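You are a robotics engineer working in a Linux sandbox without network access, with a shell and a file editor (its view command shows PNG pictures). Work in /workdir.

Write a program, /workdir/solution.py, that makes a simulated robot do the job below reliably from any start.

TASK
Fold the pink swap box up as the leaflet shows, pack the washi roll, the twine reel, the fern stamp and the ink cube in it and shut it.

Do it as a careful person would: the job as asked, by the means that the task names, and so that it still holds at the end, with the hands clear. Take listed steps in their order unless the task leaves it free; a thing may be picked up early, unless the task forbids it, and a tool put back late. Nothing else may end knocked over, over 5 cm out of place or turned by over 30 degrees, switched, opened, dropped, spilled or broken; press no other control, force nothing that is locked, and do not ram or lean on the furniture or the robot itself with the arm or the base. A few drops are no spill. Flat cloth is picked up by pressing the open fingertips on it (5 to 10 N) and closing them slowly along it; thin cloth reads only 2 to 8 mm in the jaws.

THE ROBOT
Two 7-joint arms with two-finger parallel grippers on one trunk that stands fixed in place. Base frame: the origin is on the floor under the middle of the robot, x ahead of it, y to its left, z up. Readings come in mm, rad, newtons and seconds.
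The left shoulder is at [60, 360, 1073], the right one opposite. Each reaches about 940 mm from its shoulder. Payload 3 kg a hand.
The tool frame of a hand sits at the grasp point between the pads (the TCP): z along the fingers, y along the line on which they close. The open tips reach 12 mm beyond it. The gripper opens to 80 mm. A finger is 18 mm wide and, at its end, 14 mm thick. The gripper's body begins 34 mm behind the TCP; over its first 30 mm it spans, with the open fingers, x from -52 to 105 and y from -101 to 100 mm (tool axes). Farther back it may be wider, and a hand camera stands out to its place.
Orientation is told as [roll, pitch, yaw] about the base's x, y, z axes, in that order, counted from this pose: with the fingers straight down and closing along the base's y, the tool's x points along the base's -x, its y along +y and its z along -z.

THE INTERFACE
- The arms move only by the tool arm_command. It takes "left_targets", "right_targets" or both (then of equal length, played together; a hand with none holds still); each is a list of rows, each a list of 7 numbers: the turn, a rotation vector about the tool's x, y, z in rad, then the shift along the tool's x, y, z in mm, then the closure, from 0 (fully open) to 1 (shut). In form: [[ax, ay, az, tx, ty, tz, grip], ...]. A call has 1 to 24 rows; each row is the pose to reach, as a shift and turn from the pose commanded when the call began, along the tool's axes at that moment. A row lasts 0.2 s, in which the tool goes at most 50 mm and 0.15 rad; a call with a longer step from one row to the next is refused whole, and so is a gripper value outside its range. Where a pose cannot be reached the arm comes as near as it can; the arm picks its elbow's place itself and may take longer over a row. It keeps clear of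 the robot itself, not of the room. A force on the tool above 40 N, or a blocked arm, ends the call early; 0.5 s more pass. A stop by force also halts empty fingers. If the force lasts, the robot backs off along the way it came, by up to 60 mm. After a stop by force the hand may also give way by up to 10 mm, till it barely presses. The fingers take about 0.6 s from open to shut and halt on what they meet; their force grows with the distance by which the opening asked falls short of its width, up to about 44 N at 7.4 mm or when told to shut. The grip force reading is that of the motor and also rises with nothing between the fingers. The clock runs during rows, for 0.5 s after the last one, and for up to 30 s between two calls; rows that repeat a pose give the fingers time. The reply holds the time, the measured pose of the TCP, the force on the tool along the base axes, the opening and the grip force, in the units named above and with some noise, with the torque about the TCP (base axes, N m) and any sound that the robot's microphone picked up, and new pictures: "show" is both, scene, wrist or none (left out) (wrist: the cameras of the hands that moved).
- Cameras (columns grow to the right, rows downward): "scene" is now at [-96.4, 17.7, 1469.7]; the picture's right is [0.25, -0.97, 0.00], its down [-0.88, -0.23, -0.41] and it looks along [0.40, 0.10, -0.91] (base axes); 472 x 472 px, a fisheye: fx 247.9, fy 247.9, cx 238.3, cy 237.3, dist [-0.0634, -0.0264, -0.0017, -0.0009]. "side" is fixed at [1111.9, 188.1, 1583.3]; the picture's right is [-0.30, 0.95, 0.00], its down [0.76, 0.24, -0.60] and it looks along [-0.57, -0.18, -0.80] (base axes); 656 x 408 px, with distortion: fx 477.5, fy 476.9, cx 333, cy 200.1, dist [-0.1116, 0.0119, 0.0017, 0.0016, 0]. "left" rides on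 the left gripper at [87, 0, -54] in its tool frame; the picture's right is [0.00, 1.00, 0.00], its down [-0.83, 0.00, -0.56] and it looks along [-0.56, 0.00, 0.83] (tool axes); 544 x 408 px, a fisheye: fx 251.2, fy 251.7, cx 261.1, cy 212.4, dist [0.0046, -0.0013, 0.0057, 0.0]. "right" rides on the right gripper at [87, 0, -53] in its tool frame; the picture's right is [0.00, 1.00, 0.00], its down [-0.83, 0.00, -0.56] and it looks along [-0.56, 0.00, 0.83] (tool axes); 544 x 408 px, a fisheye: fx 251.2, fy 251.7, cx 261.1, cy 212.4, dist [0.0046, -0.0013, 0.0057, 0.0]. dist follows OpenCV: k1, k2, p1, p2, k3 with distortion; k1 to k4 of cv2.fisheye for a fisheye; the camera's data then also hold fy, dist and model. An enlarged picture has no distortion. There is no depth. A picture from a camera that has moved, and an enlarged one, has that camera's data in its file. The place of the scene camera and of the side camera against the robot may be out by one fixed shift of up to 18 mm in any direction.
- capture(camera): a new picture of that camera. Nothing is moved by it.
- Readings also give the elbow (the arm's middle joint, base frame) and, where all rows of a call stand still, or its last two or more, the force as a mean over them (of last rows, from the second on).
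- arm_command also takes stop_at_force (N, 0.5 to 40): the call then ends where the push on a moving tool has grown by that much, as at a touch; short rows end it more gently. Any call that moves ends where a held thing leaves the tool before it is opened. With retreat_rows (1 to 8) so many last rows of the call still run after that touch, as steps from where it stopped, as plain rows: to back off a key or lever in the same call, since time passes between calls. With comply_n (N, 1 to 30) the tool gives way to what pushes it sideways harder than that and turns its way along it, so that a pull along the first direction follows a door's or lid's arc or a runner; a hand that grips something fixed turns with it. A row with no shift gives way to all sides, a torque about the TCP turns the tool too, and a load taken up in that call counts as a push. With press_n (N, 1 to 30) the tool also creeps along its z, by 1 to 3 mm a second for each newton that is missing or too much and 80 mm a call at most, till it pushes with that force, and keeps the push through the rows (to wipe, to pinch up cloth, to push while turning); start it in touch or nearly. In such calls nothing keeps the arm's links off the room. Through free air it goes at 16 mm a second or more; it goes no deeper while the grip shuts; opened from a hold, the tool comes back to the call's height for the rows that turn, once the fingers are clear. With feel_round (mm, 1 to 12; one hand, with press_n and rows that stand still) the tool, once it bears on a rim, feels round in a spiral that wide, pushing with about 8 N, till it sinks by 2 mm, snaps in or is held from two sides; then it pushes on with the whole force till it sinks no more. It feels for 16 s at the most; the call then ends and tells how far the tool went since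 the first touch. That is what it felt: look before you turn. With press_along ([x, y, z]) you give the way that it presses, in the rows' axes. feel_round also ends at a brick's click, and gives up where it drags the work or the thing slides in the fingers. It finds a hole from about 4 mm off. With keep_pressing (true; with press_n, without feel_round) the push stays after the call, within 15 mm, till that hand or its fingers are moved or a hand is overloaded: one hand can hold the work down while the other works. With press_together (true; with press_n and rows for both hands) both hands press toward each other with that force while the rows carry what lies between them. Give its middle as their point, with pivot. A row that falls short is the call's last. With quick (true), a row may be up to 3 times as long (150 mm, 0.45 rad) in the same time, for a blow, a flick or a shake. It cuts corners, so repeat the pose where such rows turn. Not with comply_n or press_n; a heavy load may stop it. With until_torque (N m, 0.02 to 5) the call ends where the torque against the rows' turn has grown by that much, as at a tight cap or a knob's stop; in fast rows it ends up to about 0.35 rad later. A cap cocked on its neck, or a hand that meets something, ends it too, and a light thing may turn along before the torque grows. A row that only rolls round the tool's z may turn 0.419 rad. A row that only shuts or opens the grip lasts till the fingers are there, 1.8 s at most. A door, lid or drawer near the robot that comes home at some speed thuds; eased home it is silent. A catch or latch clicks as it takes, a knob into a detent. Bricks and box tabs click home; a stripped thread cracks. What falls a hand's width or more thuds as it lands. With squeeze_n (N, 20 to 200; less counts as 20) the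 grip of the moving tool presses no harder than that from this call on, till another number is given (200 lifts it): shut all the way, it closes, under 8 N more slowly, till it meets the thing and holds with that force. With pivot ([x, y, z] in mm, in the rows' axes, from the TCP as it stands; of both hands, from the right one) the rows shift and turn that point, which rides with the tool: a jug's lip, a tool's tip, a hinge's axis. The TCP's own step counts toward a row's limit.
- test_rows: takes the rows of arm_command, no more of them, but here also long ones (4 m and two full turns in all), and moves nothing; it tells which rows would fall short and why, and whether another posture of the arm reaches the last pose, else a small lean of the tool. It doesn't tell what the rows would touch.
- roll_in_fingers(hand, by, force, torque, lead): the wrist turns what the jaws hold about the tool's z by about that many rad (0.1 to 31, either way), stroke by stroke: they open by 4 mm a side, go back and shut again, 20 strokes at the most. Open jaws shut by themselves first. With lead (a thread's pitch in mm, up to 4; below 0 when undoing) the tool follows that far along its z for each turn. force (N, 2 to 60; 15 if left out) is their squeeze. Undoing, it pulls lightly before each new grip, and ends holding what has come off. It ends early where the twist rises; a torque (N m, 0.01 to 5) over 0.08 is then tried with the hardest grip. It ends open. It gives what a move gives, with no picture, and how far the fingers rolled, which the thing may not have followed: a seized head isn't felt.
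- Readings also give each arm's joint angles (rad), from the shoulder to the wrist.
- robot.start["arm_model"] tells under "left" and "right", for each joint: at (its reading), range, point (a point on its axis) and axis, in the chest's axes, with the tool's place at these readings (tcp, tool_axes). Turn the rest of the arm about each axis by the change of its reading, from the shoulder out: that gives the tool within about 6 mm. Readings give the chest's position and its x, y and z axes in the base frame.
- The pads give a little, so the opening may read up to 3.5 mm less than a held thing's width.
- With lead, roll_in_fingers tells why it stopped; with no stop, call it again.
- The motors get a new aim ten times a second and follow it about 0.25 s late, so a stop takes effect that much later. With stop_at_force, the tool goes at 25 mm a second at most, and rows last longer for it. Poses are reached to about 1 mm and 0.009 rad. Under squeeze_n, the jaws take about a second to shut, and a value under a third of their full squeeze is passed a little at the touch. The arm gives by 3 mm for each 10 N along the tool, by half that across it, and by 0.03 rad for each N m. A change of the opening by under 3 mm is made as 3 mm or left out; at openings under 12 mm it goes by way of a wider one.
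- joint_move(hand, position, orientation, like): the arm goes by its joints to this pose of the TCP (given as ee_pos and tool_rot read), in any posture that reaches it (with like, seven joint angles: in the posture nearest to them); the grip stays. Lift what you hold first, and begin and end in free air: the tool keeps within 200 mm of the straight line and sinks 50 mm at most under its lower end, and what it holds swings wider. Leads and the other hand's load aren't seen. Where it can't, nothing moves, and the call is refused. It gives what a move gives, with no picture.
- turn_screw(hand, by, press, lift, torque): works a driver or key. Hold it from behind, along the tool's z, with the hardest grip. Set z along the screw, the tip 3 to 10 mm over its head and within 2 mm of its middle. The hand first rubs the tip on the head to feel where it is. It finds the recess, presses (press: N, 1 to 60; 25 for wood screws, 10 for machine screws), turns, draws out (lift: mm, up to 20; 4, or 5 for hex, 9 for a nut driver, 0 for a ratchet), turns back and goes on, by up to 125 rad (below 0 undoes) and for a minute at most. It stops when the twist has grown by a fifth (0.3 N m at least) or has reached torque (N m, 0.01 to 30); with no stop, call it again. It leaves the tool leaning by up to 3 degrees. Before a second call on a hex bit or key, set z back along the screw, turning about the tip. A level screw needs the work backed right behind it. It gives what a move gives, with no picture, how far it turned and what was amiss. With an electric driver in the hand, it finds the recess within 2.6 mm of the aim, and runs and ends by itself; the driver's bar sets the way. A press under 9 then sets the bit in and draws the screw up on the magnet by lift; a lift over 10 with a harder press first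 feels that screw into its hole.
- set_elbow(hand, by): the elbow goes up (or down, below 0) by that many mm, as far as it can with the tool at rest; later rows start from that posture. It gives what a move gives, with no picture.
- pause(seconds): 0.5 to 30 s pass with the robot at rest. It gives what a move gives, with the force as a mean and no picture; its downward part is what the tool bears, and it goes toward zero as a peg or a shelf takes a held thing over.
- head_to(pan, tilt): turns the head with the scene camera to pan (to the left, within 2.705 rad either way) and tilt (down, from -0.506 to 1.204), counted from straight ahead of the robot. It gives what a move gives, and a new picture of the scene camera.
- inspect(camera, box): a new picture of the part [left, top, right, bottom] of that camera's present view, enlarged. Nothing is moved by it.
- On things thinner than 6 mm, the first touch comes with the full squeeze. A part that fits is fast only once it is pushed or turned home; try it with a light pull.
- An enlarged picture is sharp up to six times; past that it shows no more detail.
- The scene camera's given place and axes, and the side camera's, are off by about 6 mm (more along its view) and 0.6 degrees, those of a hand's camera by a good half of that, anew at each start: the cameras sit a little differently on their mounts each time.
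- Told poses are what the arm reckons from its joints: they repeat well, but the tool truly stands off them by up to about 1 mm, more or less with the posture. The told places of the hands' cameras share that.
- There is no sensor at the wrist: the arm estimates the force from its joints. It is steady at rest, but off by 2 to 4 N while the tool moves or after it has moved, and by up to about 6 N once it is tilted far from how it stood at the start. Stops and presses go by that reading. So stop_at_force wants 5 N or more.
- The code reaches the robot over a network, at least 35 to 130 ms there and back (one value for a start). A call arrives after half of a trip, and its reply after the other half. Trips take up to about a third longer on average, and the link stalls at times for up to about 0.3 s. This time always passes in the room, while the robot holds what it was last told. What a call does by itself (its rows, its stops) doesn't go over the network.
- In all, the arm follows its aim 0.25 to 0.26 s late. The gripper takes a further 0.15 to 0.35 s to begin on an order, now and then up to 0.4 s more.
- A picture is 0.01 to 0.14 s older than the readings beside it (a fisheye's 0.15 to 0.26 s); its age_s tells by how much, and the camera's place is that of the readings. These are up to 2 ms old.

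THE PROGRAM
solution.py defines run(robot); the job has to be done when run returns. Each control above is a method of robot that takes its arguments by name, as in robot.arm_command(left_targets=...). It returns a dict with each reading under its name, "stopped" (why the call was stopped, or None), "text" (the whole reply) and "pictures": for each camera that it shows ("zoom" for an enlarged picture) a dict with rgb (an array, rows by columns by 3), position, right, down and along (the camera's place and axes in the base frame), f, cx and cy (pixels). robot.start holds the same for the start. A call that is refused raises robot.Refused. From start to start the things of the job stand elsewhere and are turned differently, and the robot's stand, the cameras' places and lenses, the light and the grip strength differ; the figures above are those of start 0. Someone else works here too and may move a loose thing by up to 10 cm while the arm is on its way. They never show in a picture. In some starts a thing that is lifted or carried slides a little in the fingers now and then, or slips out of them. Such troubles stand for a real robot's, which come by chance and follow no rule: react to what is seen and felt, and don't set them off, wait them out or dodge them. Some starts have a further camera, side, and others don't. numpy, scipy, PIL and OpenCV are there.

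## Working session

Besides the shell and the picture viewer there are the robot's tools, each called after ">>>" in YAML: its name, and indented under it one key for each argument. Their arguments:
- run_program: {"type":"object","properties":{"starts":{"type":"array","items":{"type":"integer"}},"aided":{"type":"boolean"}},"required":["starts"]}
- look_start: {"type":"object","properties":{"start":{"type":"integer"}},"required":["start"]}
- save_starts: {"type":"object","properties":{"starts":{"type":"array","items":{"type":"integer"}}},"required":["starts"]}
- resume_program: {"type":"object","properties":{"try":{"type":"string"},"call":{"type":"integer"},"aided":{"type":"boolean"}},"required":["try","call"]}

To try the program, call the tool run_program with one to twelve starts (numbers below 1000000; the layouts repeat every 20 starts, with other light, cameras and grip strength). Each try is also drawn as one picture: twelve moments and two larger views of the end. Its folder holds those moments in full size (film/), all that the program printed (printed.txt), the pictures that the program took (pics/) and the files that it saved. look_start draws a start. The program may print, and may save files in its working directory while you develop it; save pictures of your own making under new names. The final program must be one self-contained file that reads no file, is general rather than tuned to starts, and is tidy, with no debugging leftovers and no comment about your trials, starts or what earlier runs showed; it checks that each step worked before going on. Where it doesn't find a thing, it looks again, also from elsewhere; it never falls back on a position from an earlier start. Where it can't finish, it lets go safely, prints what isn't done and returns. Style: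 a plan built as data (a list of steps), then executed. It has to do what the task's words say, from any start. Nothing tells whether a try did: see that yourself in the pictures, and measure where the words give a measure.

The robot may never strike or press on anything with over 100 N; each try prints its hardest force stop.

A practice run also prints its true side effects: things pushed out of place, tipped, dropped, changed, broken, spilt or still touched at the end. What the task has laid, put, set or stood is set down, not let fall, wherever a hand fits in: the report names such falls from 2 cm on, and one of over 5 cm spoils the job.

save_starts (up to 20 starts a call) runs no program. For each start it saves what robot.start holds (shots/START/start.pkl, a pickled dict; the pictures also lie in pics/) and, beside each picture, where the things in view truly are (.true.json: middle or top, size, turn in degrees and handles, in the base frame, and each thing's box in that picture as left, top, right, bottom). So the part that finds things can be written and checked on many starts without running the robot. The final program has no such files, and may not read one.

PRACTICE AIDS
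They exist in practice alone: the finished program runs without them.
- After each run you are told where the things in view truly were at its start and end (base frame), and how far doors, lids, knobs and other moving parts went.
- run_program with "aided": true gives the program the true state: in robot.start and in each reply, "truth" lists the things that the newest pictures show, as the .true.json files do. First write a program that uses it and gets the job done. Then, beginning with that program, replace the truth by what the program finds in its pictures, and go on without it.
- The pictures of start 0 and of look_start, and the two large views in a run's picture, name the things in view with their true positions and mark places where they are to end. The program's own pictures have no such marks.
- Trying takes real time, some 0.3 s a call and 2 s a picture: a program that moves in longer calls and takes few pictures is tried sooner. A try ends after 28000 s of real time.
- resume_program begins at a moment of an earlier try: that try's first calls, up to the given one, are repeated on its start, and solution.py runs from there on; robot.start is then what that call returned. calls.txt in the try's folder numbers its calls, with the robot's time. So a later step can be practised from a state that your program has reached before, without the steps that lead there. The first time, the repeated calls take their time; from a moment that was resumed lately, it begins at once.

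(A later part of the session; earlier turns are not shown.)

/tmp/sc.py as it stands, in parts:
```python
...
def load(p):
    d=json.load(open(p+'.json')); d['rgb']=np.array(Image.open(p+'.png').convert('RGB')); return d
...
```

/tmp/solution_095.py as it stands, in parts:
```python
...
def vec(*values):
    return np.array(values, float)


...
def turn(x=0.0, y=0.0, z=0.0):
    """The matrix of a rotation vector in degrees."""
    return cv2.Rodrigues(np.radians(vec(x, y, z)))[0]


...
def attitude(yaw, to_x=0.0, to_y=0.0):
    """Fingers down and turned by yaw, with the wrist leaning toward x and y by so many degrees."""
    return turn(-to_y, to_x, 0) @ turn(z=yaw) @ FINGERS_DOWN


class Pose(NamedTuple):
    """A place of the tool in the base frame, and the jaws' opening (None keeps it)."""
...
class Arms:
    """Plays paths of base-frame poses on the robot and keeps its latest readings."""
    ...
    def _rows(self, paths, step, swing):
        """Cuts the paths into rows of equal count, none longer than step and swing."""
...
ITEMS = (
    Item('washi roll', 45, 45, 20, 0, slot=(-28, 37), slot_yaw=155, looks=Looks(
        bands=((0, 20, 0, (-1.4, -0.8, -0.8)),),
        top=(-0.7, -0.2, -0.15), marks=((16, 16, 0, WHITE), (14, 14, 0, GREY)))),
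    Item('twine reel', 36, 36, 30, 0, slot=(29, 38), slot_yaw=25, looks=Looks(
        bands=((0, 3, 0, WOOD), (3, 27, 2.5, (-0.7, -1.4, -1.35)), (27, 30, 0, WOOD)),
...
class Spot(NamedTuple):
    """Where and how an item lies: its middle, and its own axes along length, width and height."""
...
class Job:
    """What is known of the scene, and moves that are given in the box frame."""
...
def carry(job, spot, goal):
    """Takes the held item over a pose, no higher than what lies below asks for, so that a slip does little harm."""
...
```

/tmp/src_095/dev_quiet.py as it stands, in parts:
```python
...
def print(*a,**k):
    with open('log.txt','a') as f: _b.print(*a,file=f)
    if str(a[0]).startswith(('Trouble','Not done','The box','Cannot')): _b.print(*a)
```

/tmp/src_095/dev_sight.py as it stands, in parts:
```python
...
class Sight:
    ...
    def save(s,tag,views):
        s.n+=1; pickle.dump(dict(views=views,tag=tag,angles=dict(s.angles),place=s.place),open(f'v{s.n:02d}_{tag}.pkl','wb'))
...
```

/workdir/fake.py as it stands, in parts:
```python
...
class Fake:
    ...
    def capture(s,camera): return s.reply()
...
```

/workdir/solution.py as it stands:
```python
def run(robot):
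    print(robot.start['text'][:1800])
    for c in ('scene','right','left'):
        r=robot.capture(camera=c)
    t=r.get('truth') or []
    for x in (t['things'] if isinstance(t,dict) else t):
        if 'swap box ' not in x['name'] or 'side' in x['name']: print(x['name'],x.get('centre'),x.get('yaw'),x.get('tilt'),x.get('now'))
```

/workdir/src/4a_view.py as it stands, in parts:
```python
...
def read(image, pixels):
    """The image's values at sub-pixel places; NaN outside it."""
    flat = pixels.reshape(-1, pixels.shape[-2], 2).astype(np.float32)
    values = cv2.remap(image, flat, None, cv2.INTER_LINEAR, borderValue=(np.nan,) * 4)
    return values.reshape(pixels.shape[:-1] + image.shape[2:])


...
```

>>> resume_program:
  try: "095_start498868"
  call: 513
  aided: true

```text
start 498868: the program ran to its end; ended at 878 s after 3 calls; force stops 0; side effects: swap fern is still touched; picture: runs/100_start498868/film.png
truly, at the start (base frame, mm): pink swap box middle [650.0, 86.0, 761.0], turned -2.0 degrees; washi roll middle [677.0, -186.0, 774.0], turned -105.0 degrees; pink swap box inside top [650.0, 88.0, 763.0], turned -2.0 degrees; twine reel middle [657.0, -263.0, 779.0], turned -105.0 degrees; fern stamp middle [600.0, -166.0, 775.0], turned -101.0 degrees; ink cube middle [580.0, -243.0, 774.0], turned -110.0 degrees; pink swap box back wall middle [654.0, 187.0, 761.0], turned to -0.0 degrees (shut 90.0, open 0.0); pink swap box left back ear middle [559.0, 190.0, 761.0], turned to 0.0 degrees (shut 90.0, open 0.0); pink swap box left side middle [555.0, 90.0, 761.0], turned to 0.0 degrees (shut 90.0, open 0.0); cream goods tray middle [629.0, -214.0, 766.0], turned -105.0 degrees; pink swap box right back ear middle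 [749.0, 183.0, 761.0], turned to 0.0 degrees (shut 90.0, open 0.0); pink swap box right side middle [746.0, 83.0, 761.0], turned to 0.0 degrees (shut 90.0, open 0.0); pink swap box lid middle [658.0, 283.0, 761.0], turned to 0.0 degrees (shut 90.0, open 0.0); box leaflet middle [865.0, 250.0, 883.0], turned -90.0 degrees; pink swap box left lid wing middle [572.0, 289.0, 761.0], turned to 0.0 degrees (shut 90.0, open 0.0); pink swap box front wall middle [646.0, -14.0, 761.0], turned to -0.0 degrees (shut 90.0, open 0.0)
truly, at the end (base frame, mm): pink swap box middle [583.0, 59.0, 761.0], turned 0.0 degrees; washi roll middle [551.0, 96.0, 773.0], turned -39.0 degrees; pink swap box inside top [583.0, 61.0, 763.0], turned 0.0 degrees; twine reel middle [612.0, 97.0, 778.0], turned -169.0 degrees; fern stamp middle [599.0, -165.0, 775.0], turned -100.0 degrees; ink cube middle [580.0, -243.0, 774.0], turned -110.0 degrees; cream goods tray middle [628.0, -214.0, 766.0], turned -105.0 degrees; pink swap box lid flap middle [582.0, 318.0, 819.0], turned to 97.4 degrees (shut 90.0, open 0.0); pink swap box front wall middle [583.0, -20.0, 783.0], turned to 89.3 degrees (shut 90.0, open 0.0); pink swap box wall top middle [583.0, -17.0, 805.0], turned to 87.4 degrees (shut 90.0, open 0.0); pink swap box right front ear middle [630.0, -17.0, 783.0], turned to 89.5 degrees (shut 90.0, open 0.0); pink swap box lid middle [582.0, 253.0, 785.0], turned to 6.3 degrees (shut 90.0, open 0.0); pink swap box inner wall middle [583.0, -13.0, 784.0], turned to 91.6 degrees (shut 90.0, open 0.0); pink swap box left lid wing middle [503.0, 252.0, 799.0], turned to 54.3 degrees (shut 90.0, open 0.0); pink swap box right lid wing middle [661.0, 252.0, 799.0], turned to 56.9 degrees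 (shut 90.0, open 0.0); pink swap box left front ear middle [535.0, -17.0, 783.0], turned to 89.5 degrees (shut 90.0, open 0.0)
truly, parts that move: pink swap box back wall turns from 90 (shut) to 0 (open) degrees: -0 at the start, -1.1 to 7.7 on the way, 7.7 at the end; pink swap box left back ear turns from 90 (shut) to 0 (open) degrees: 0 at the start, -10.4 to 153 on the way, 89.1 at the end; pink swap box left side turns from 90 (shut) to 0 (open) degrees: 0 at the start, 0 to 139.3 on the way, 89.1 at the end; pink swap box right back ear turns from 90 (shut) to 0 (open) degrees: 0 at the start, -12.9 to 149.3 on the way, 87 at the end; pink swap box right side turns from 90 (shut) to 0 (open) degrees: 0 at the start, 0 to 140.6 on the way, 89.1 at the end; pink swap box lid turns from 90 (shut) to 0 (open) degrees: 0 at the start, -0.3 to 32.5 on the way, 6.3 at the end; pink swap box left lid wing turns from 90 (shut) to 0 (open) degrees: 0 at the start, 0 to 103.3 on the way, 54.3 at the end; pink swap box front wall turns from 90 (shut) to 0 (open) degrees: -0 at the start, -0 to 90.6 on the way, 89.3 at the end
t: 877.6
left_ee_pos: [580.0, 299.7, 930.3]
left_tool_rot: [0.0, -0.002, -1.566]
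left_contact_force: [1.1, -1.7, 1.0]
left_mean force: [1.03, -1.77, 0.99]
left_wrist_torque: [0.19, 0.14, -0.06]
left_width: 79.9
left_grasp_force: 0.0
left_joint angles: [0.052, 0.131, 0.063, 2.302, -0.01, 0.709, -1.443]
left_elbow: [182.8, 348.0, 1375.0]
right_ee_pos: [599.6, -164.8, 784.8]
right_tool_rot: [0.0, 0.002, 1.389]
right_contact_force: [-0.9, 1.4, 1.2]
right_mean force: [-0.76, 1.25, 1.32]
right_wrist_torque: [-0.01, 0.0, 0.07]
right_width: 33.7
right_grasp_force: 18.7
right_joint angles: [0.45, 0.565, -0.096, 2.107, 0.11, 0.475, -1.117]
right_elbow: [278.0, -262.9, 1296.1]
right joints allow a turn about the tool's z of: [3.84, -3.316]
chest position: [0.1, -0.0, 1073.1]
chest axes: [[1.0, 0.0, 0.0], [0.0, 1.0, 0.0], [0.0, 0.0, 1.0]]
head pan, tilt: [0.202, 0.951]
pink swap box [583.0, 59.0, 761.0] 0.0 0 None
washi roll [551.0, 96.0, 773.0] -39.0 0 None
pink swap box inside None 0.0 None None
twine reel [612.0, 97.0, 778.0] -169.0 0 None
fern stamp [599.0, -165.0, 775.0] -100.0 0 None
ink cube [580.0, -243.0, 774.0] -110.0 0 None
cream goods tray [628.0, -214.0, 766.0] -105.0 0 None
```

```bash
cd /workdir && ls runs/100_start498868/film runs/099_start498868/film; grep -n -B2 -A12 "== pack the fern" runs/096_start498868/trace.txt | cut -c1-200; sed -n '/pack the washi/,$p' runs/096_start498868/log.txt | cut -c1-150; cat runs/095_start498868/pics/563_right.json | head -40 | tr -d '\n ' | cut -c1-600
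```

```text
runs/099_start498868/film:
00_0s.png
01_35s.png
02_75s.png
03_111s.png
04_154s.png
05_223s.png
06_284s.png
07_392s.png
08_547s.png
09_681s.png
10_800s.png
11_883s.png

runs/100_start498868/film:
00_0s.png
01_35s.png
02_75s.png
03_111s.png
04_154s.png
05_223s.png
06_284s.png
07_392s.png
08_547s.png
09_681s.png
10_800s.png
11_878s.png
386-853.9 stand_back:1095 r [  -0.1 -179.9  159.4] F[0.  1.2 0.6] w79.9 q0.50,0.26,-0.07,2.12,0.03,0.76,-1.17 
387-854.8 stand_back:1095 l [  0.8 239.6 159.9] F[ 1.1 -1.6  1.4] w79.5 q0.02,0.13,0.10,2.30,-0.02,0.71,-1.44 
388:== pack the fern stamp
389-857.0 hover_over:1585 r [  16.2 -224.2  159.3] F[-0.4  0.4  1.1] w79.9 q0.51,0.27,-0.17,2.11,0.07,0.77,-1.09 
390-858.3 hover_over:1585 r [  16.1 -224.5   61.4] F[0.1 1.3 0.8] w79.9 q0.48,0.46,-0.13,2.13,0.11,0.56,-1.11 
391-860.3 pick_up:1595 r [  14.1 -225.4   61.5] F[0.7 0.8 1. ] w49.8 q0.48,0.45,-0.13,2.13,0.11,0.56,-1.09 
392-862.8 pick_up:1596 r [  14.2 -225.6   12.9] F[-1.9  1.9  1.4] w49.8 q0.46,0.56,-0.11,2.11,0.13,0.47,-1.10 
393-864.7 pick_up:1598 r [  14.2 -225.5   12.9] F[-2.1  2.   1.5] w33.7 q0.46,0.56,-0.11,2.11,0.13,0.47,-1.10 
394-869.0 carry:1622 r [ 29.7 -23.7  32.5] F[0.5 0.1 0.4] w33.7 q0.91,0.79,-0.33,1.66,0.35,0.75,0.41 
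395-870.9 set_down:1632 r [ 29.4 -22.7  12. ] F[-0.7  0.4  0.3] w33.7 q0.90,0.83,-0.31,1.64,0.35,0.72,0.41 stopped in row 1 (right hand): the force on the tool changed by as muc
396-872.6 set_down:1636 r [ 29.3 -22.7  12. ] F[-0.5  0.6  0.5] w40.6 q0.90,0.83,-0.31,1.64,0.35,0.72,0.41 
397-874.0 set_down:1637 r [ 28.6 -22.9  60.6] F[-0.1  1.5  0.3] w40.6 q0.92,0.74,-0.34,1.67,0.32,0.79,0.43 
398-875.7 pack:1699 r [ 28.6 -22.8  60.5] F[-0.1  1.4  0.2] w79.5 q0.92,0.74,-0.34,1.67,0.32,0.79,0.43 
399-877.7 stand_back:1093 r [ 28.  -22.8 150.2] F[-0.4  1.1  0.7] w79.5 q0.94,0.59,-0.37,1.67,0.25,0.93,0.47 
400-881.2 stand_back:1095 r [  -0.2 -179.   159.9] F[-0.4  0.1  0.6] w79.5 q0.64,0.27,-0.21,2.11,0.08,0.77,-1.20 
776 pack the washi roll
776 slide the box into place
   v24 [581.9  59.2   0.5] [-1.3  0.2 -0. ] fit 0.94 3s back_wall=10 lid=4(6) far_front_ear=77(90)
   v25 goods washi 0 0.88 [-0.8 -0.5 -1.4] tilt 0
   v26 goods washi 0 0.83 [-0.4 -0.5 -0.4] tilt 0
   v27 [582.4  59.6   0.5] [-1.6  0.6  0.5] fit 0.88 1s far_front_ear=77(90)
827 pack the twine reel
   v28 goods twine 0 0.94 [-0.8 -1.5 -1.4] tilt 0
   v29 goods twine 0 0.76 [-2.9  1.3 -0.4] tilt 0
   v30 [582.4  59.5   0.5] [-1.6  0.5  0.5] fit 0.87 1s far_front_ear=77(90)
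855 pack the fern stamp
   v31 goods fern  0 0.81 [-1.3  0.  -1.4] tilt 0
   v32 goods fern  0 0.77 [-1.9  1.8 -0.4] tilt 0
   v33 [582.1  60.    0.4] [-1.9  1.   0.4] fit 0.90 1s far_front_ear=77(90)
883 pack the ink cube
   v34 goods ink c 0 0.87 [-1.3 -0.5 -0.9] tilt 0
   v35 goods ink c 0 0.69 [-1.7  1.8  0.1] tilt 0
   v36 [582.3  59.9   0.5] [-1.7  0.9  0.5] fit 0.89 1s far_front_ear=77(90)
913 slide the box into place
   v37 [580.8 147.3   0.4] [-1.2  0.3  0.4] fit 0.88 3s back_wall=11(9) lid=4(7) far_front_ear=77(90)
934 press the front wall level again
   v38 [580.7 146.4   0.4] [-1.3  0.4  0.4] fit 0.83 1s far_front_ear=77(90)
958 bring the lid over, wings inside
   v39 [583.  142.8  -3.6] [-1.4 -1.2  0.4] fit 0.74 5s back_wall=87(91) lid=66(62) tuck=92(103) far_front_ear=77(90) far_wing=96(87) near_wing=93(87)
1014 shut the lid, tuck inside
   v40 [581.8 136.6  -3.8] [-1.2 -0.4 -0.2] fit 0.93 3s back_wall=88(91) lid=94(92) tuck=92(103) far_front_ear=77(90)
The box is folded, packed and shut.
{"position":[584.2,-251.5,886.6],"right":[-0.9833,0.1818,0.0018],"down":[0.1517,0.8152,0.5589],"along":[0.1001,0.5499,-0.8292],"f":251.2,"cx":261.1,"cy":212.4,"fy":251.7,"dist":[0.0046,-0.0013,0.0057,0.0],"model":"fisheye","age_s":0.195}
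```

```bash
cd /workdir && cp /tmp/solution_095.py solution.py && cat >> solution.py <<'E'

np.set_printoptions(precision=1,suppress=True)
def things(r):
    t=r.get('truth') or []
    return {x['name']:x for x in (t['things'] if isinstance(t,dict) else t)}
def run(robot):
    job=Job(robot); s=job.sight; s.table=760.0; s.place=vec(583,59,0.3)
    T={'washi roll':([551,96,773],0),'twine reel':([612,97,778.5],0),'fern stamp':([599,-165,774.5],-100),'ink cube':([580,-243,774],-110)}
    s.spots={i.name:Spot(i,vec(*T[i.name][0]),turn(z=T[i.name][1])) for i in ITEMS}
    a=job.arms; a.aim['right']=a.aim['right']._replace(width=0); a.carrying=True
    m0=Arms.move
    def m(self,paths,step=45.0,swing=6.8,dwell=0,**k):
        rows=self._rows(paths,step,swing)['right']
        for i in range(0,len(rows),2):
            m0(self,{'right':rows[i:i+2]},99,99)
            F=things(robot.capture(camera='scene')); F.update(things(robot.capture(camera='right')))
            f=F.get('fern stamp',{}); r=self.reply
            print(r['t'],self.aim['right'].position,r['right_ee_pos'],r['right_contact_force'],r['right_width'],r['right_grasp_force'],'stamp',f.get('centre'),f.get('tilt'),'box',F.get('pink swap box',{}).get('centre'),'ink',F.get('ink cube',{}).get('centre'))
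    Arms.move=m
    carry(job,s.spots['fern stamp'],Pose(vec(612,36,785),attitude(180)))
E
```

```text
(no output)
```

>>> resume_program:
  try: "095_start498868"
  call: 513
  aided: true

```text
start 498868: the program ran to its end; ended at 887 s after 27 calls; force stops 0; side effects: swap fern is still touched; picture: runs/101_start498868/film.png
truly, at the start (base frame, mm): pink swap box middle [650.0, 86.0, 761.0], turned -2.0 degrees; washi roll middle [677.0, -186.0, 774.0], turned -105.0 degrees; pink swap box inside top [650.0, 88.0, 763.0], turned -2.0 degrees; twine reel middle [657.0, -263.0, 779.0], turned -105.0 degrees; fern stamp middle [600.0, -166.0, 775.0], turned -101.0 degrees; ink cube middle [580.0, -243.0, 774.0], turned -110.0 degrees; pink swap box back wall middle [654.0, 187.0, 761.0], turned to -0.0 degrees (shut 90.0, open 0.0); pink swap box left back ear middle [559.0, 190.0, 761.0], turned to 0.0 degrees (shut 90.0, open 0.0); pink swap box left side middle [555.0, 90.0, 761.0], turned to 0.0 degrees (shut 90.0, open 0.0); cream goods tray middle [629.0, -214.0, 766.0], turned -105.0 degrees; pink swap box right back ear middle [749.0, 183.0, 761.0], turned to 0.0 degrees (shut 90.0, open 0.0); pink swap box right side middle [746.0, 83.0, 761.0], turned to 0.0 degrees (shut 90.0, open 0.0); pink swap box lid middle [658.0, 283.0, 761.0], turned to 0.0 degrees (shut 90.0, open 0.0); box leaflet middle [865.0, 250.0, 883.0], turned -90.0 degrees; pink swap box left lid wing middle [572.0, 289.0, 761.0], turned to 0.0 degrees (shut 90.0, open 0.0); pink swap box front wall middle [646.0, -14.0, 761.0], turned to -0.0 degrees (shut 90.0, open 0.0)
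truly, at the end (base frame, mm): pink swap box middle [583.0, 59.0, 761.0], turned 0.0 degrees; washi roll middle [551.0, 96.0, 773.0], turned -39.0 degrees; pink swap box inside top [583.0, 61.0, 763.0], turned 0.0 degrees; twine reel middle [612.0, 97.0, 778.0], turned -169.0 degrees; fern stamp middle [611.0, 35.0, 795.0], turned 0.0 degrees; ink cube middle [580.0, -243.0, 774.0], turned -110.0 degrees; pink swap box right side middle [657.0, 59.0, 783.0], turned to 89.1 degrees (shut 90.0, open 0.0); pink swap box right front ear middle [630.0, -17.0, 783.0], turned to 89.5 degrees (shut 90.0, open 0.0); pink swap box wall top middle [583.0, -17.0, 805.0], turned to 87.4 degrees (shut 90.0, open 0.0); pink swap box inner wall middle [583.0, -13.0, 784.0], turned to 91.6 degrees (shut 90.0, open 0.0); pink swap box front wall middle [583.0, -20.0, 783.0], turned to 89.3 degrees (shut 90.0, open 0.0); pink swap box right back ear middle [632.0, 136.0, 783.0], turned to 87.0 degrees (shut 90.0, open 0.0); pink swap box left side middle [508.0, 59.0, 783.0], turned to 89.1 degrees (shut 90.0, open 0.0); pink swap box lid flap middle [582.0, 318.0, 819.0], turned to 97.4 degrees (shut 90.0, open 0.0); pink swap box left back ear middle [532.0, 135.0, 783.0], turned to 89.1 degrees (shut 90.0, open 0.0); pink swap box back wall middle [582.0, 160.0, 764.0], turned to 7.7 degrees (shut 90.0, open 0.0)
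truly, parts that move: pink swap box back wall turns from 90 (shut) to 0 (open) degrees: -0 at the start, -0 to 7.7 on the way, 7.7 at the end; pink swap box left back ear turns from 90 (shut) to 0 (open) degrees: 0 at the start, 0 to 89.1 on the way, 89.1 at the end; pink swap box left side turns from 90 (shut) to 0 (open) degrees: 0 at the start, 0 to 89.1 on the way, 89.1 at the end; pink swap box right back ear turns from 90 (shut) to 0 (open) degrees: 0 at the start, 0 to 87 on the way, 87 at the end; pink swap box right side turns from 90 (shut) to 0 (open) degrees: 0 at the start, 0 to 89.1 on the way, 89.1 at the end; pink swap box lid turns from 90 (shut) to 0 (open) degrees: 0 at the start, 0 to 6.3 on the way, 6.3 at the end; pink swap box left lid wing turns from 90 (shut) to 0 (open) degrees: 0 at the start, 0 to 54.3 on the way, 54.3 at the end; pink swap box front wall turns from 90 (shut) to 0 (open) degrees: -0 at the start, -0 to 89.3 on the way, 89.3 at the end
878.5 [ 597.6 -146.3  805. ] [597.3, -147.1, 805.2] [0.7, 1.0, -0.2] 33.7 18.3 stamp [597.0, -147.0, 796.0] 0 box [583.0, 59.0, 761.0] ink [580.0, -243.0, 774.0]
879.6 [ 593.5 -109.4  805. ] [593.2, -109.3, 805.2] [1.1, 0.8, -0.1] 33.7 18.1 stamp [593.0, -110.0, 796.0] 0 box [583.0, 59.0, 761.0] ink [580.0, -243.0, 774.0]
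880.6 [590.5 -81.7 822.1] [590.3, -81.3, 821.5] [0.2, 1.0, 0.9] 33.7 18.2 stamp [590.0, -82.0, 812.0] 0 box [583.0, 59.0, 761.0] ink [580.0, -243.0, 774.0]
881.7 [587.4 -53.9 839.3] [587.1, -54.3, 838.7] [0.2, 0.5, -0.6] 33.7 18.1 stamp [587.0, -55.0, 829.0] 0 box [583.0, 59.0, 761.0] ink [580.0, -243.0, 774.0]
882.7 [583.4 -17.  839.3] [582.9, -16.3, 839.1] [0.1, 0.6, 0.3] 33.7 18.5 stamp [583.0, -17.0, 829.0] 0 box [583.0, 59.0, 761.0] ink [580.0, -243.0, 774.0]
883.7 [590.5  -3.7 839.3] [590.5, -4.5, 838.5] [-0.7, 0.4, -0.1] 33.7 18.3 stamp [590.0, -5.0, 829.0] 0 box [583.0, 59.0, 761.0] ink [580.0, -243.0, 774.0]
884.8 [597.7   9.5 839.3] [597.7, 9.8, 838.8] [-2.3, -0.3, 0.7] 33.7 18.7 stamp [597.0, 9.0, 829.0] 1 box [583.0, 59.0, 761.0] ink [580.0, -243.0, 774.0]
885.8 [604.8  22.8 839.3] [604.8, 22.4, 839.9] [-0.3, 1.2, 0.0] 33.7 17.9 stamp [604.0, 22.0, 830.0] 0 box [583.0, 59.0, 761.0] ink [580.0, -243.0, 774.0]
886.8 [612.  36. 805.] [611.4, 36.0, 805.0] [-0.7, 0.4, 0.4] 33.7 18.2 stamp [611.0, 35.0, 795.0] 0 box [583.0, 59.0, 761.0] ink [580.0, -243.0, 774.0]
```

```bash
cd /workdir && python3 - <<'E'
s=open('solution.py').read()
s=s.replace("for i in range(0,len(rows),2):\n            m0(self,{'right':rows[i:i+2]},99,99)","for i,j in ((0,5),(5,9),(9,24)):\n            m0(self,{'right':rows[i:j]},99,99)")
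open('solution.py','w').write(s)
E
tail -12 solution.py
```

```text
    s.spots={i.name:Spot(i,vec(*T[i.name][0]),turn(z=T[i.name][1])) for i in ITEMS}
    a=job.arms; a.aim['right']=a.aim['right']._replace(width=0); a.carrying=True
    m0=Arms.move
    def m(self,paths,step=45.0,swing=6.8,dwell=0,**k):
        rows=self._rows(paths,step,swing)['right']
        for i,j in ((0,5),(5,9),(9,24)):
            m0(self,{'right':rows[i:j]},99,99)
            F=things(robot.capture(camera='scene')); F.update(things(robot.capture(camera='right')))
            f=F.get('fern stamp',{}); r=self.reply
            print(r['t'],self.aim['right'].position,r['right_ee_pos'],r['right_contact_force'],r['right_width'],r['right_grasp_force'],'stamp',f.get('centre'),f.get('tilt'),'box',F.get('pink swap box',{}).get('centre'),'ink',F.get('ink cube',{}).get('centre'))
    Arms.move=m
    carry(job,s.spots['fern stamp'],Pose(vec(612,36,785),attitude(180)))
```

>>> resume_program:
  try: "095_start498868"
  call: 513
  aided: true

```text
start 498868: the program ran to its end; ended at 883 s after 9 calls; force stops 0; side effects: swap fern is still touched; picture: runs/102_start498868/film.png
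truly, at the start (base frame, mm): pink swap box middle [650.0, 86.0, 761.0], turned -2.0 degrees; washi roll middle [677.0, -186.0, 774.0], turned -105.0 degrees; pink swap box inside top [650.0, 88.0, 763.0], turned -2.0 degrees; twine reel middle [657.0, -263.0, 779.0], turned -105.0 degrees; fern stamp middle [600.0, -166.0, 775.0], turned -101.0 degrees; ink cube middle [580.0, -243.0, 774.0], turned -110.0 degrees; pink swap box back wall middle [654.0, 187.0, 761.0], turned to -0.0 degrees (shut 90.0, open 0.0); pink swap box left back ear middle [559.0, 190.0, 761.0], turned to 0.0 degrees (shut 90.0, open 0.0); pink swap box left side middle [555.0, 90.0, 761.0], turned to 0.0 degrees (shut 90.0, open 0.0); cream goods tray middle [629.0, -214.0, 766.0], turned -105.0 degrees; pink swap box right back ear middle [749.0, 183.0, 761.0], turned to 0.0 degrees (shut 90.0, open 0.0); pink swap box right side middle [746.0, 83.0, 761.0], turned to 0.0 degrees (shut 90.0, open 0.0); pink swap box lid middle [658.0, 283.0, 761.0], turned to 0.0 degrees (shut 90.0, open 0.0); box leaflet middle [865.0, 250.0, 883.0], turned -90.0 degrees; pink swap box left lid wing middle [572.0, 289.0, 761.0], turned to 0.0 degrees (shut 90.0, open 0.0); pink swap box front wall middle [646.0, -14.0, 761.0], turned to -0.0 degrees (shut 90.0, open 0.0)
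truly, at the end (base frame, mm): pink swap box middle [583.0, 59.0, 761.0], turned 0.0 degrees; washi roll middle [551.0, 96.0, 773.0], turned -39.0 degrees; pink swap box inside top [583.0, 61.0, 763.0], turned 0.0 degrees; twine reel middle [612.0, 97.0, 778.0], turned -169.0 degrees; fern stamp middle [612.0, 35.0, 795.0], turned 0.0 degrees; ink cube middle [580.0, -243.0, 774.0], turned -110.0 degrees; pink swap box right side middle [657.0, 59.0, 783.0], turned to 89.1 degrees (shut 90.0, open 0.0); pink swap box right front ear middle [630.0, -17.0, 783.0], turned to 89.5 degrees (shut 90.0, open 0.0); pink swap box wall top middle [583.0, -17.0, 805.0], turned to 87.4 degrees (shut 90.0, open 0.0); pink swap box inner wall middle [583.0, -13.0, 784.0], turned to 91.6 degrees (shut 90.0, open 0.0); pink swap box front wall middle [583.0, -20.0, 783.0], turned to 89.3 degrees (shut 90.0, open 0.0); pink swap box right back ear middle [632.0, 136.0, 783.0], turned to 87.0 degrees (shut 90.0, open 0.0); pink swap box left side middle [508.0, 59.0, 783.0], turned to 89.1 degrees (shut 90.0, open 0.0); pink swap box lid flap middle [582.0, 318.0, 819.0], turned to 97.4 degrees (shut 90.0, open 0.0); pink swap box left back ear middle [532.0, 135.0, 783.0], turned to 89.1 degrees (shut 90.0, open 0.0); pink swap box back wall middle [582.0, 160.0, 764.0], turned to 7.7 degrees (shut 90.0, open 0.0)
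truly, parts that move: pink swap box back wall turns from 90 (shut) to 0 (open) degrees: -0 at the start, -0 to 7.7 on the way, 7.7 at the end; pink swap box left back ear turns from 90 (shut) to 0 (open) degrees: 0 at the start, 0 to 89.1 on the way, 89.1 at the end; pink swap box left side turns from 90 (shut) to 0 (open) degrees: 0 at the start, 0 to 89.1 on the way, 89.1 at the end; pink swap box right back ear turns from 90 (shut) to 0 (open) degrees: 0 at the start, 0 to 87 on the way, 87 at the end; pink swap box right side turns from 90 (shut) to 0 (open) degrees: 0 at the start, 0 to 89.1 on the way, 89.1 at the end; pink swap box lid turns from 90 (shut) to 0 (open) degrees: 0 at the start, 0 to 6.3 on the way, 6.3 at the end; pink swap box left lid wing turns from 90 (shut) to 0 (open) degrees: 0 at the start, 0 to 54.3 on the way, 54.3 at the end; pink swap box front wall turns from 90 (shut) to 0 (open) degrees: -0 at the start, -0 to 89.3 on the way, 89.3 at the end
879.1 [591.5 -90.9 805. ] [591.6, -91.4, 805.0] [0.2, 0.8, 0.1] 33.7 18.3 stamp [591.0, -92.0, 795.0] 0 box [583.0, 59.0, 761.0] ink [580.0, -243.0, 774.0]
880.7 [585.4 -35.5 839.3] [584.8, -35.3, 839.3] [0.0, 1.2, 1.4] 33.7 18.1 stamp [584.0, -36.0, 830.0] 0 box [583.0, 59.0, 761.0] ink [580.0, -243.0, 774.0]
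883.2 [612.  36. 805.] [612.3, 36.1, 805.3] [0.5, 0.9, -0.6] 33.7 18.2 stamp [612.0, 35.0, 795.0] 0 box [583.0, 59.0, 761.0] ink [580.0, -243.0, 774.0]
```

```bash
cd /workdir && sed -i 's/for i,j in ((0,5),(5,9),(9,24)):/for i,j in ((0,24),):/' solution.py && python3 - <<'E'
import json,numpy as np
for n in ('554_right','563_right'):
    print(json.load(open(f'/workdir/runs/095_start498868/pics/{n}.json'))['position'])
E
```

```text
[531.9, 61.7, 886.4]
[584.2, -251.5, 886.6]
```

>>> resume_program:
  try: "095_start498868"
  call: 513
  aided: true

```text
start 498868: the program ran to its end; ended at 882 s after 3 calls; force stops 0; side effects: swap fern is still touched; picture: runs/103_start498868/film.png
truly, at the start (base frame, mm): pink swap box middle [650.0, 86.0, 761.0], turned -2.0 degrees; washi roll middle [677.0, -186.0, 774.0], turned -105.0 degrees; pink swap box inside top [650.0, 88.0, 763.0], turned -2.0 degrees; twine reel middle [657.0, -263.0, 779.0], turned -105.0 degrees; fern stamp middle [600.0, -166.0, 775.0], turned -101.0 degrees; ink cube middle [580.0, -243.0, 774.0], turned -110.0 degrees; pink swap box back wall middle [654.0, 187.0, 761.0], turned to -0.0 degrees (shut 90.0, open 0.0); pink swap box left back ear middle [559.0, 190.0, 761.0], turned to 0.0 degrees (shut 90.0, open 0.0); pink swap box left side middle [555.0, 90.0, 761.0], turned to 0.0 degrees (shut 90.0, open 0.0); cream goods tray middle [629.0, -214.0, 766.0], turned -105.0 degrees; pink swap box right back ear middle [749.0, 183.0, 761.0], turned to 0.0 degrees (shut 90.0, open 0.0); pink swap box right side middle [746.0, 83.0, 761.0], turned to 0.0 degrees (shut 90.0, open 0.0); pink swap box lid middle [658.0, 283.0, 761.0], turned to 0.0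 degrees (shut 90.0, open 0.0); box leaflet middle [865.0, 250.0, 883.0], turned -90.0 degrees; pink swap box left lid wing middle [572.0, 289.0, 761.0], turned to 0.0 degrees (shut 90.0, open 0.0); pink swap box front wall middle [646.0, -14.0, 761.0], turned to -0.0 degrees (shut 90.0, open 0.0)
truly, at the end (base frame, mm): pink swap box middle [583.0, 59.0, 761.0], turned 0.0 degrees; washi roll middle [551.0, 96.0, 773.0], turned -39.0 degrees; pink swap box inside top [583.0, 61.0, 763.0], turned 0.0 degrees; twine reel middle [612.0, 97.0, 778.0], turned -169.0 degrees; fern stamp middle [612.0, 35.0, 796.0], turned 0.0 degrees; ink cube middle [580.0, -243.0, 774.0], turned -110.0 degrees; pink swap box right side middle [657.0, 59.0, 783.0], turned to 89.1 degrees (shut 90.0, open 0.0); pink swap box right front ear middle [630.0, -17.0, 783.0], turned to 89.5 degrees (shut 90.0, open 0.0); pink swap box wall top middle [583.0, -17.0, 805.0], turned to 87.4 degrees (shut 90.0, open 0.0); pink swap box inner wall middle [583.0, -13.0, 784.0], turned to 91.6 degrees (shut 90.0, open 0.0); pink swap box front wall middle [583.0, -20.0, 783.0], turned to 89.3 degrees (shut 90.0, open 0.0); pink swap box right back ear middle [632.0, 136.0, 783.0], turned to 87.0 degrees (shut 90.0, open 0.0); pink swap box left side middle [508.0, 59.0, 783.0], turned to 89.1 degrees (shut 90.0, open 0.0); pink swap box lid flap middle [582.0, 318.0, 819.0], turned to 97.4 degrees (shut 90.0, open 0.0); pink swap box left back ear middle [532.0, 135.0, 783.0], turned to 89.1 degrees (shut 90.0, open 0.0); pink swap box back wall middle [582.0, 160.0, 764.0], turned to 7.7 degrees (shut 90.0, open 0.0)
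truly, parts that move: pink swap box back wall turns from 90 (shut) to 0 (open) degrees: -0 at the start, -0 to 7.7 on the way, 7.7 at the end; pink swap box left back ear turns from 90 (shut) to 0 (open) degrees: 0 at the start, 0 to 89.1 on the way, 89.1 at the end; pink swap box left side turns from 90 (shut) to 0 (open) degrees: 0 at the start, 0 to 89.1 on the way, 89.1 at the end; pink swap box right back ear turns from 90 (shut) to 0 (open) degrees: 0 at the start, 0 to 87 on the way, 87 at the end; pink swap box right side turns from 90 (shut) to 0 (open) degrees: 0 at the start, 0 to 89.1 on the way, 89.1 at the end; pink swap box lid turns from 90 (shut) to 0 (open) degrees: 0 at the start, 0 to 6.3 on the way, 6.3 at the end; pink swap box left lid wing turns from 90 (shut) to 0 (open) degrees: 0 at the start, 0 to 54.3 on the way, 54.3 at the end; pink swap box front wall turns from 90 (shut) to 0 (open) degrees: -0 at the start, -0 to 89.3 on the way, 89.3 at the end
881.8 [612.  36. 805.] [611.9, 35.9, 805.9] [-0.1, 1.3, -0.7] 33.7 18.3 stamp [612.0, 35.0, 796.0] 0 box [583.0, 59.0, 761.0] ink [580.0, -243.0, 774.0]
```

View /workdir/runs/095_start498868/pics/560_zoom.png

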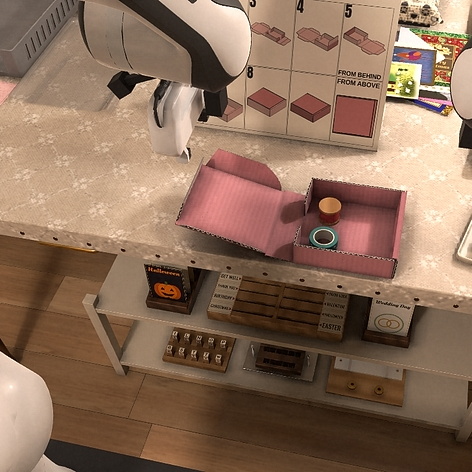

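View /workdir/runs/095_start498868/pics/568_zoom.png

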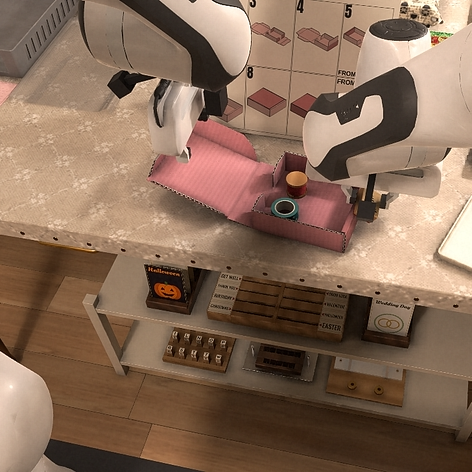

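```bash
cd /workdir && sed -i 's/Pose(vec(612,36,785),attitude(180))/Pose(vec(612,36,785),attitude(0.3))/' solution.py && tail -3 solution.py | cut -c1-150
```

```text
            print(r['t'],self.aim['right'].position,r['right_ee_pos'],r['right_contact_force'],r['right_width'],r['right_grasp_force'],'stamp',f.get('
    Arms.move=m
    carry(job,s.spots['fern stamp'],Pose(vec(612,36,785),attitude(0.3)))
```

>>> resume_program:
  try: "095_start498868"
  call: 513
  aided: true

```text
start 498868: the program ran to its end; ended at 882 s after 3 calls; force stops 0; side effects: swap fern is still touched; picture: runs/104_start498868/film.png
truly, at the start (base frame, mm): pink swap box middle [650.0, 86.0, 761.0], turned -2.0 degrees; washi roll middle [677.0, -186.0, 774.0], turned -105.0 degrees; pink swap box inside top [650.0, 88.0, 763.0], turned -2.0 degrees; twine reel middle [657.0, -263.0, 779.0], turned -105.0 degrees; fern stamp middle [600.0, -166.0, 775.0], turned -101.0 degrees; ink cube middle [580.0, -243.0, 774.0], turned -110.0 degrees; pink swap box back wall middle [654.0, 187.0, 761.0], turned to -0.0 degrees (shut 90.0, open 0.0); pink swap box left back ear middle [559.0, 190.0, 761.0], turned to 0.0 degrees (shut 90.0, open 0.0); pink swap box left side middle [555.0, 90.0, 761.0], turned to 0.0 degrees (shut 90.0, open 0.0); cream goods tray middle [629.0, -214.0, 766.0], turned -105.0 degrees; pink swap box right back ear middle [749.0, 183.0, 761.0], turned to 0.0 degrees (shut 90.0, open 0.0); pink swap box right side middle [746.0, 83.0, 761.0], turned to 0.0 degrees (shut 90.0, open 0.0); pink swap box lid middle [658.0, 283.0, 761.0], turned to 0.0 degrees (shut 90.0, open 0.0); box leaflet middle [865.0, 250.0, 883.0], turned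 -90.0 degrees; pink swap box left lid wing middle [572.0, 289.0, 761.0], turned to 0.0 degrees (shut 90.0, open 0.0); pink swap box front wall middle [646.0, -14.0, 761.0], turned to -0.0 degrees (shut 90.0, open 0.0)
truly, at the end (base frame, mm): pink swap box middle [583.0, 59.0, 761.0], turned 0.0 degrees; washi roll middle [551.0, 96.0, 773.0], turned -39.0 degrees; pink swap box inside top [583.0, 61.0, 763.0], turned 0.0 degrees; twine reel middle [612.0, 97.0, 778.0], turned -169.0 degrees; fern stamp middle [612.0, 36.0, 795.0], turned -180.0 degrees; ink cube middle [580.0, -243.0, 774.0], turned -110.0 degrees; pink swap box right side middle [657.0, 59.0, 783.0], turned to 89.1 degrees (shut 90.0, open 0.0); pink swap box wall top middle [583.0, -17.0, 805.0], turned to 87.4 degrees (shut 90.0, open 0.0); pink swap box inner wall middle [583.0, -13.0, 784.0], turned to 91.6 degrees (shut 90.0, open 0.0); pink swap box front wall middle [583.0, -20.0, 783.0], turned to 89.3 degrees (shut 90.0, open 0.0); pink swap box left front ear middle [535.0, -17.0, 783.0], turned to 89.5 degrees (shut 90.0, open 0.0); pink swap box right back ear middle [632.0, 136.0, 783.0], turned to 87.0 degrees (shut 90.0, open 0.0); pink swap box left side middle [508.0, 59.0, 783.0], turned to 89.1 degrees (shut 90.0, open 0.0); pink swap box lid flap middle [582.0, 318.0, 819.0], turned to 97.4 degrees (shut 90.0, open 0.0); pink swap box left back ear middle [532.0, 135.0, 783.0], turned to 89.1 degrees (shut 90.0, open 0.0); pink swap box back wall middle [582.0, 160.0, 764.0], turned to 7.7 degrees (shut 90.0, open 0.0)
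truly, parts that move: pink swap box back wall turns from 90 (shut) to 0 (open) degrees: -0 at the start, -0 to 7.7 on the way, 7.7 at the end; pink swap box left back ear turns from 90 (shut) to 0 (open) degrees: 0 at the start, 0 to 89.1 on the way, 89.1 at the end; pink swap box left side turns from 90 (shut) to 0 (open) degrees: 0 at the start, 0 to 89.1 on the way, 89.1 at the end; pink swap box right back ear turns from 90 (shut) to 0 (open) degrees: 0 at the start, 0 to 87 on the way, 87 at the end; pink swap box right side turns from 90 (shut) to 0 (open) degrees: 0 at the start, 0 to 89.1 on the way, 89.1 at the end; pink swap box lid turns from 90 (shut) to 0 (open) degrees: 0 at the start, 0 to 6.3 on the way, 6.3 at the end; pink swap box left lid wing turns from 90 (shut) to 0 (open) degrees: 0 at the start, 0 to 54.3 on the way, 54.3 at the end; pink swap box front wall turns from 90 (shut) to 0 (open) degrees: -0 at the start, -0 to 89.3 on the way, 89.3 at the end
881.8 [612.  36. 805.] [611.5, 36.5, 805.5] [0.2, 1.1, -1.0] 33.7 18.3 stamp [612.0, 36.0, 796.0] 0 box [583.0, 59.0, 761.0] ink [580.0, -243.0, 774.0]
```

```bash
cd /workdir && cp /tmp/solution_095.py solution.py; cat runs/095_start487747/printed.txt; ls runs/095_start487747/pics | grep png | tail -45 | tr '\n' ' '; echo;  grep -E "capture|inspect" runs/095_start487747/calls.txt | tail -45 | tr '\n' ';'
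```

```text
Trouble in "pack the fern stamp": the fingers met something beside the fern stamp
The box is folded, packed and shut.
542_zoom.png 545_right.png 550_zoom.png 555_right.png 560_left.png 561_right.png 562_zoom.png 566_right.png 571_zoom.png 576_right.png 580_left.png 581_right.png 582_zoom.png 585_right.png 592_left.png 593_right.png 594_zoom.png 597_right.png 603_zoom.png 608_right.png 613_left.png 614_right.png 615_zoom.png 618_right.png 623_zoom.png 628_right.png 634_left.png 635_right.png 636_zoom.png 639_zoom.png 647_left.png 648_right.png 649_zoom.png 652_zoom.png 665_left.png 666_right.png 667_zoom.png 673_zoom.png 698_left.png 699_right.png 700_zoom.png 706_zoom.png 722_left.png 723_right.png 724_zoom.png 
491 857.7 s inspect;494 862.9 s capture;499 873.5 s inspect;504 881.6 s capture;509 887.7 s capture;510 887.7 s capture;511 887.8 s inspect;514 891.8 s capture;519 903.2 s inspect;524 910.1 s capture;528 915.3 s capture;529 915.4 s capture;530 915.5 s inspect;533 919.1 s capture;540 928.4 s capture;541 928.5 s capture;542 928.6 s inspect;545 933.0 s capture;550 946.7 s inspect;555 953.8 s capture;560 961.3 s capture;561 961.4 s capture;562 961.5 s inspect;565 965.0 s capture;570 976.8 s inspect;575 984.0 s capture;580 991.5 s capture;581 991.6 s capture;582 991.7 s inspect;585 997.4 s inspect;593 1012.4 s capture;594 1012.5 s capture;595 1012.5 s inspect;598 1019.5 s inspect;611 1036.9 s capture;612 1037.0 s capture;613 1037.1 s inspect;618 1043.5 s inspect;643 1092.7 s capture;644 1092.7 s capture;645 1092.8 s inspect;650 1107.1 s inspect;666 1134.1 s capture;667 1134.2 s capture;668 1134.2 s inspect;
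```

```bash
cd /workdir && python3 - <<'E'
from PIL import Image
ims=[Image.open(f'runs/095_start487747/pics/{n}.png').convert('RGB') for n in('585_right','597_right')]
W=Image.new('RGB',(1088,408))
for i,m in enumerate(ims): W.paste(m,(544*i,0))
W.save('/tmp/a.png')
E
cat > solution.py <<'E'
def run(robot):
    print('\n'.join(l for l in robot.start['text'].split('\n') if l.startswith(('right_ee','right_tool','right_con','right_wid','stop','t:'))))
    r=robot.capture(camera='right')
    t=r.get('truth') or []
    for x in (t['things'] if isinstance(t,dict) else t):
        if 'swap box ' not in x['name']: print(x['name'],x.get('centre'),x.get('yaw'),x.get('tilt'),x.get('now'))
E
```

```text
(no output)
```

View /tmp/a.png

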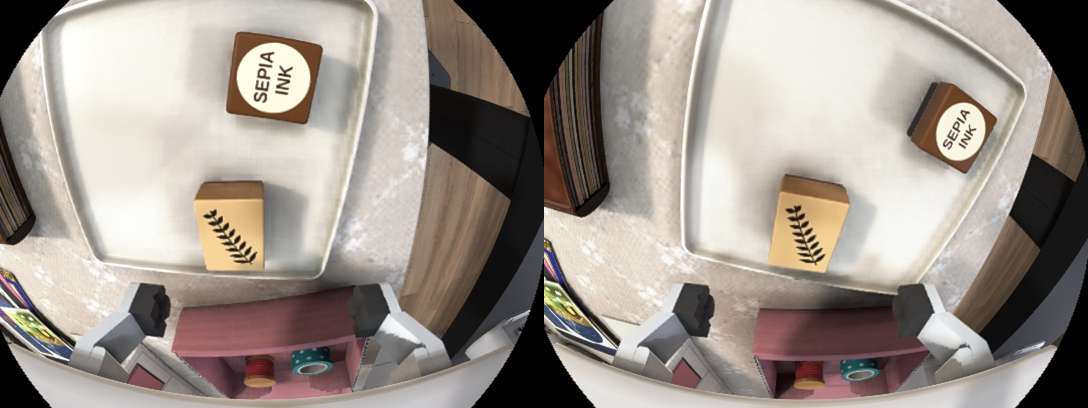

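>>> resume_program:
  try: "095_start487747"
  call: 535
  aided: true

```text
start 487747: the program ran to its end; ended at 924 s after 1 calls; force stops 0; side effects: none; picture: runs/105_start487747/film.png
truly, at the start (base frame, mm): pink swap box middle [541.0, 128.0, 761.0], turned 6.0 degrees; washi roll middle [585.0, -123.0, 774.0], turned -105.0 degrees; pink swap box inside top [541.0, 130.0, 763.0], turned 6.0 degrees; twine reel middle [564.0, -200.0, 779.0], turned -105.0 degrees; fern stamp middle [508.0, -102.0, 775.0], turned -101.0 degrees; ink cube middle [487.0, -179.0, 774.0], turned -110.0 degrees; box leaflet middle [757.0, 256.0, 883.0], turned -91.0 degrees; cream goods tray middle [536.0, -151.0, 766.0], turned -105.0 degrees; pink swap box right back ear middle [626.0, 237.0, 761.0], turned to 0.0 degrees (shut 90.0, open 0.0); pink swap box right side middle [636.0, 138.0, 761.0], turned to 0.0 degrees (shut 90.0, open 0.0); pink swap box back wall middle [531.0, 228.0, 761.0], turned to -0.0 degrees (shut 90.0, open 0.0); pink swap box right lid wing middle [606.0, 335.0, 761.0], turned to 0.0 degrees (shut 90.0, open 0.0); pink swap box lid middle [521.0, 323.0, 761.0], turned to 0.0 degrees (shut 90.0, open 0.0); pink swap box left back ear middle [436.0, 218.0, 761.0], turned to 0.0 degrees (shut 90.0, open 0.0); pink swap box right front ear middle [647.0, 36.0, 761.0], turned to -0.0 degrees (shut 90.0, open 0.0); journal cover middle [782.0, -235.0, 799.0], turned to -0.0 degrees (shut 0.0, open 192.0)
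truly, at the end (base frame, mm): pink swap box middle [521.0, 60.0, 761.0], turned 0.0 degrees; washi roll middle [491.0, 97.0, 773.0], turned -39.0 degrees; pink swap box inside top [521.0, 62.0, 763.0], turned 0.0 degrees; twine reel middle [551.0, 99.0, 778.0], turned -170.0 degrees; fern stamp middle [558.0, -119.0, 775.0], turned -101.0 degrees; ink cube middle [487.0, -179.0, 774.0], turned -110.0 degrees; cream goods tray middle [536.0, -151.0, 766.0], turned -105.0 degrees; pink swap box front wall middle [522.0, -19.0, 783.0], turned to 89.3 degrees (shut 90.0, open 0.0); pink swap box wall top middle [522.0, -16.0, 805.0], turned to 86.6 degrees (shut 90.0, open 0.0); pink swap box inner wall middle [522.0, -12.0, 784.0], turned to 92.4 degrees (shut 90.0, open 0.0); pink swap box right front ear middle [569.0, -15.0, 783.0], turned to 89.5 degrees (shut 90.0, open 0.0); pink swap box left front ear middle [474.0, -16.0, 783.0], turned to 89.5 degrees (shut 90.0, open 0.0); pink swap box lid flap middle [520.0, 318.0, 824.0], turned to 96.9 degrees (shut 90.0, open 0.0); pink swap box lid middle [520.0, 253.0, 788.0], turned to 7.2 degrees (shut 90.0, open 0.0); pink swap box left lid wing middle [442.0, 252.0, 802.0], turned to 57.2 degrees (shut 90.0, open 0.0); pink swap box right lid wing middle [599.0, 253.0, 802.0], turned to 56.9 degrees (shut 90.0, open 0.0)
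truly, parts that move: pink swap box right back ear turns from 90 (shut) to 0 (open) degrees: 0 at the start, -12.9 to 151.5 on the way, 88.4 at the end; pink swap box right side turns from 90 (shut) to 0 (open) degrees: 0 at the start, 0 to 140.5 on the way, 89.1 at the end; pink swap box back wall turns from 90 (shut) to 0 (open) degrees: -0 at the start, -1.1 to 8.6 on the way, 8.6 at the end; pink swap box right lid wing turns from 90 (shut) to 0 (open) degrees: 0 at the start, 0 to 107.2 on the way, 56.9 at the end; pink swap box lid turns from 90 (shut) to 0 (open) degrees: 0 at the start, -0.4 to 37.3 on the way, 7.2 at the end; pink swap box left back ear turns from 90 (shut) to 0 (open) degrees: 0 at the start, -12.4 to 152.6 on the way, 88.9 at the end; pink swap box right front ear turns from 90 (shut) to 0 (open) degrees: -0 at the start, -12.9 to 150.9 on the way, 89.5 at the end; journal cover turns from 0 (shut) to 192 (open) degrees: -0 at the start, -0 to -0 on the way, -0 at the end
t: 923.5
right_ee_pos: [522.7, -109.0, 798.6]
right_tool_rot: [-0.002, 0.002, 1.361]
right_contact_force: [1.6, -0.2, 4.3]
right_width: 50.0
stopped in row 2 (right hand): the force on the tool changed by as much as was asked; the commanded pose now lies on the row's line, as far along as the tool got
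pink swap box [521.0, 60.0, 761.0] 0.0 0 None
washi roll [491.0, 97.0, 773.0] -39.0 0 None
twine reel [551.0, 99.0, 778.0] -170.0 0 None
fern stamp [558.0, -119.0, 775.0] -101.0 0 None
ink cube [487.0, -179.0, 774.0] -110.0 0 None
cream goods tray [536.0, -151.0, 766.0] -105.0 0 None
```

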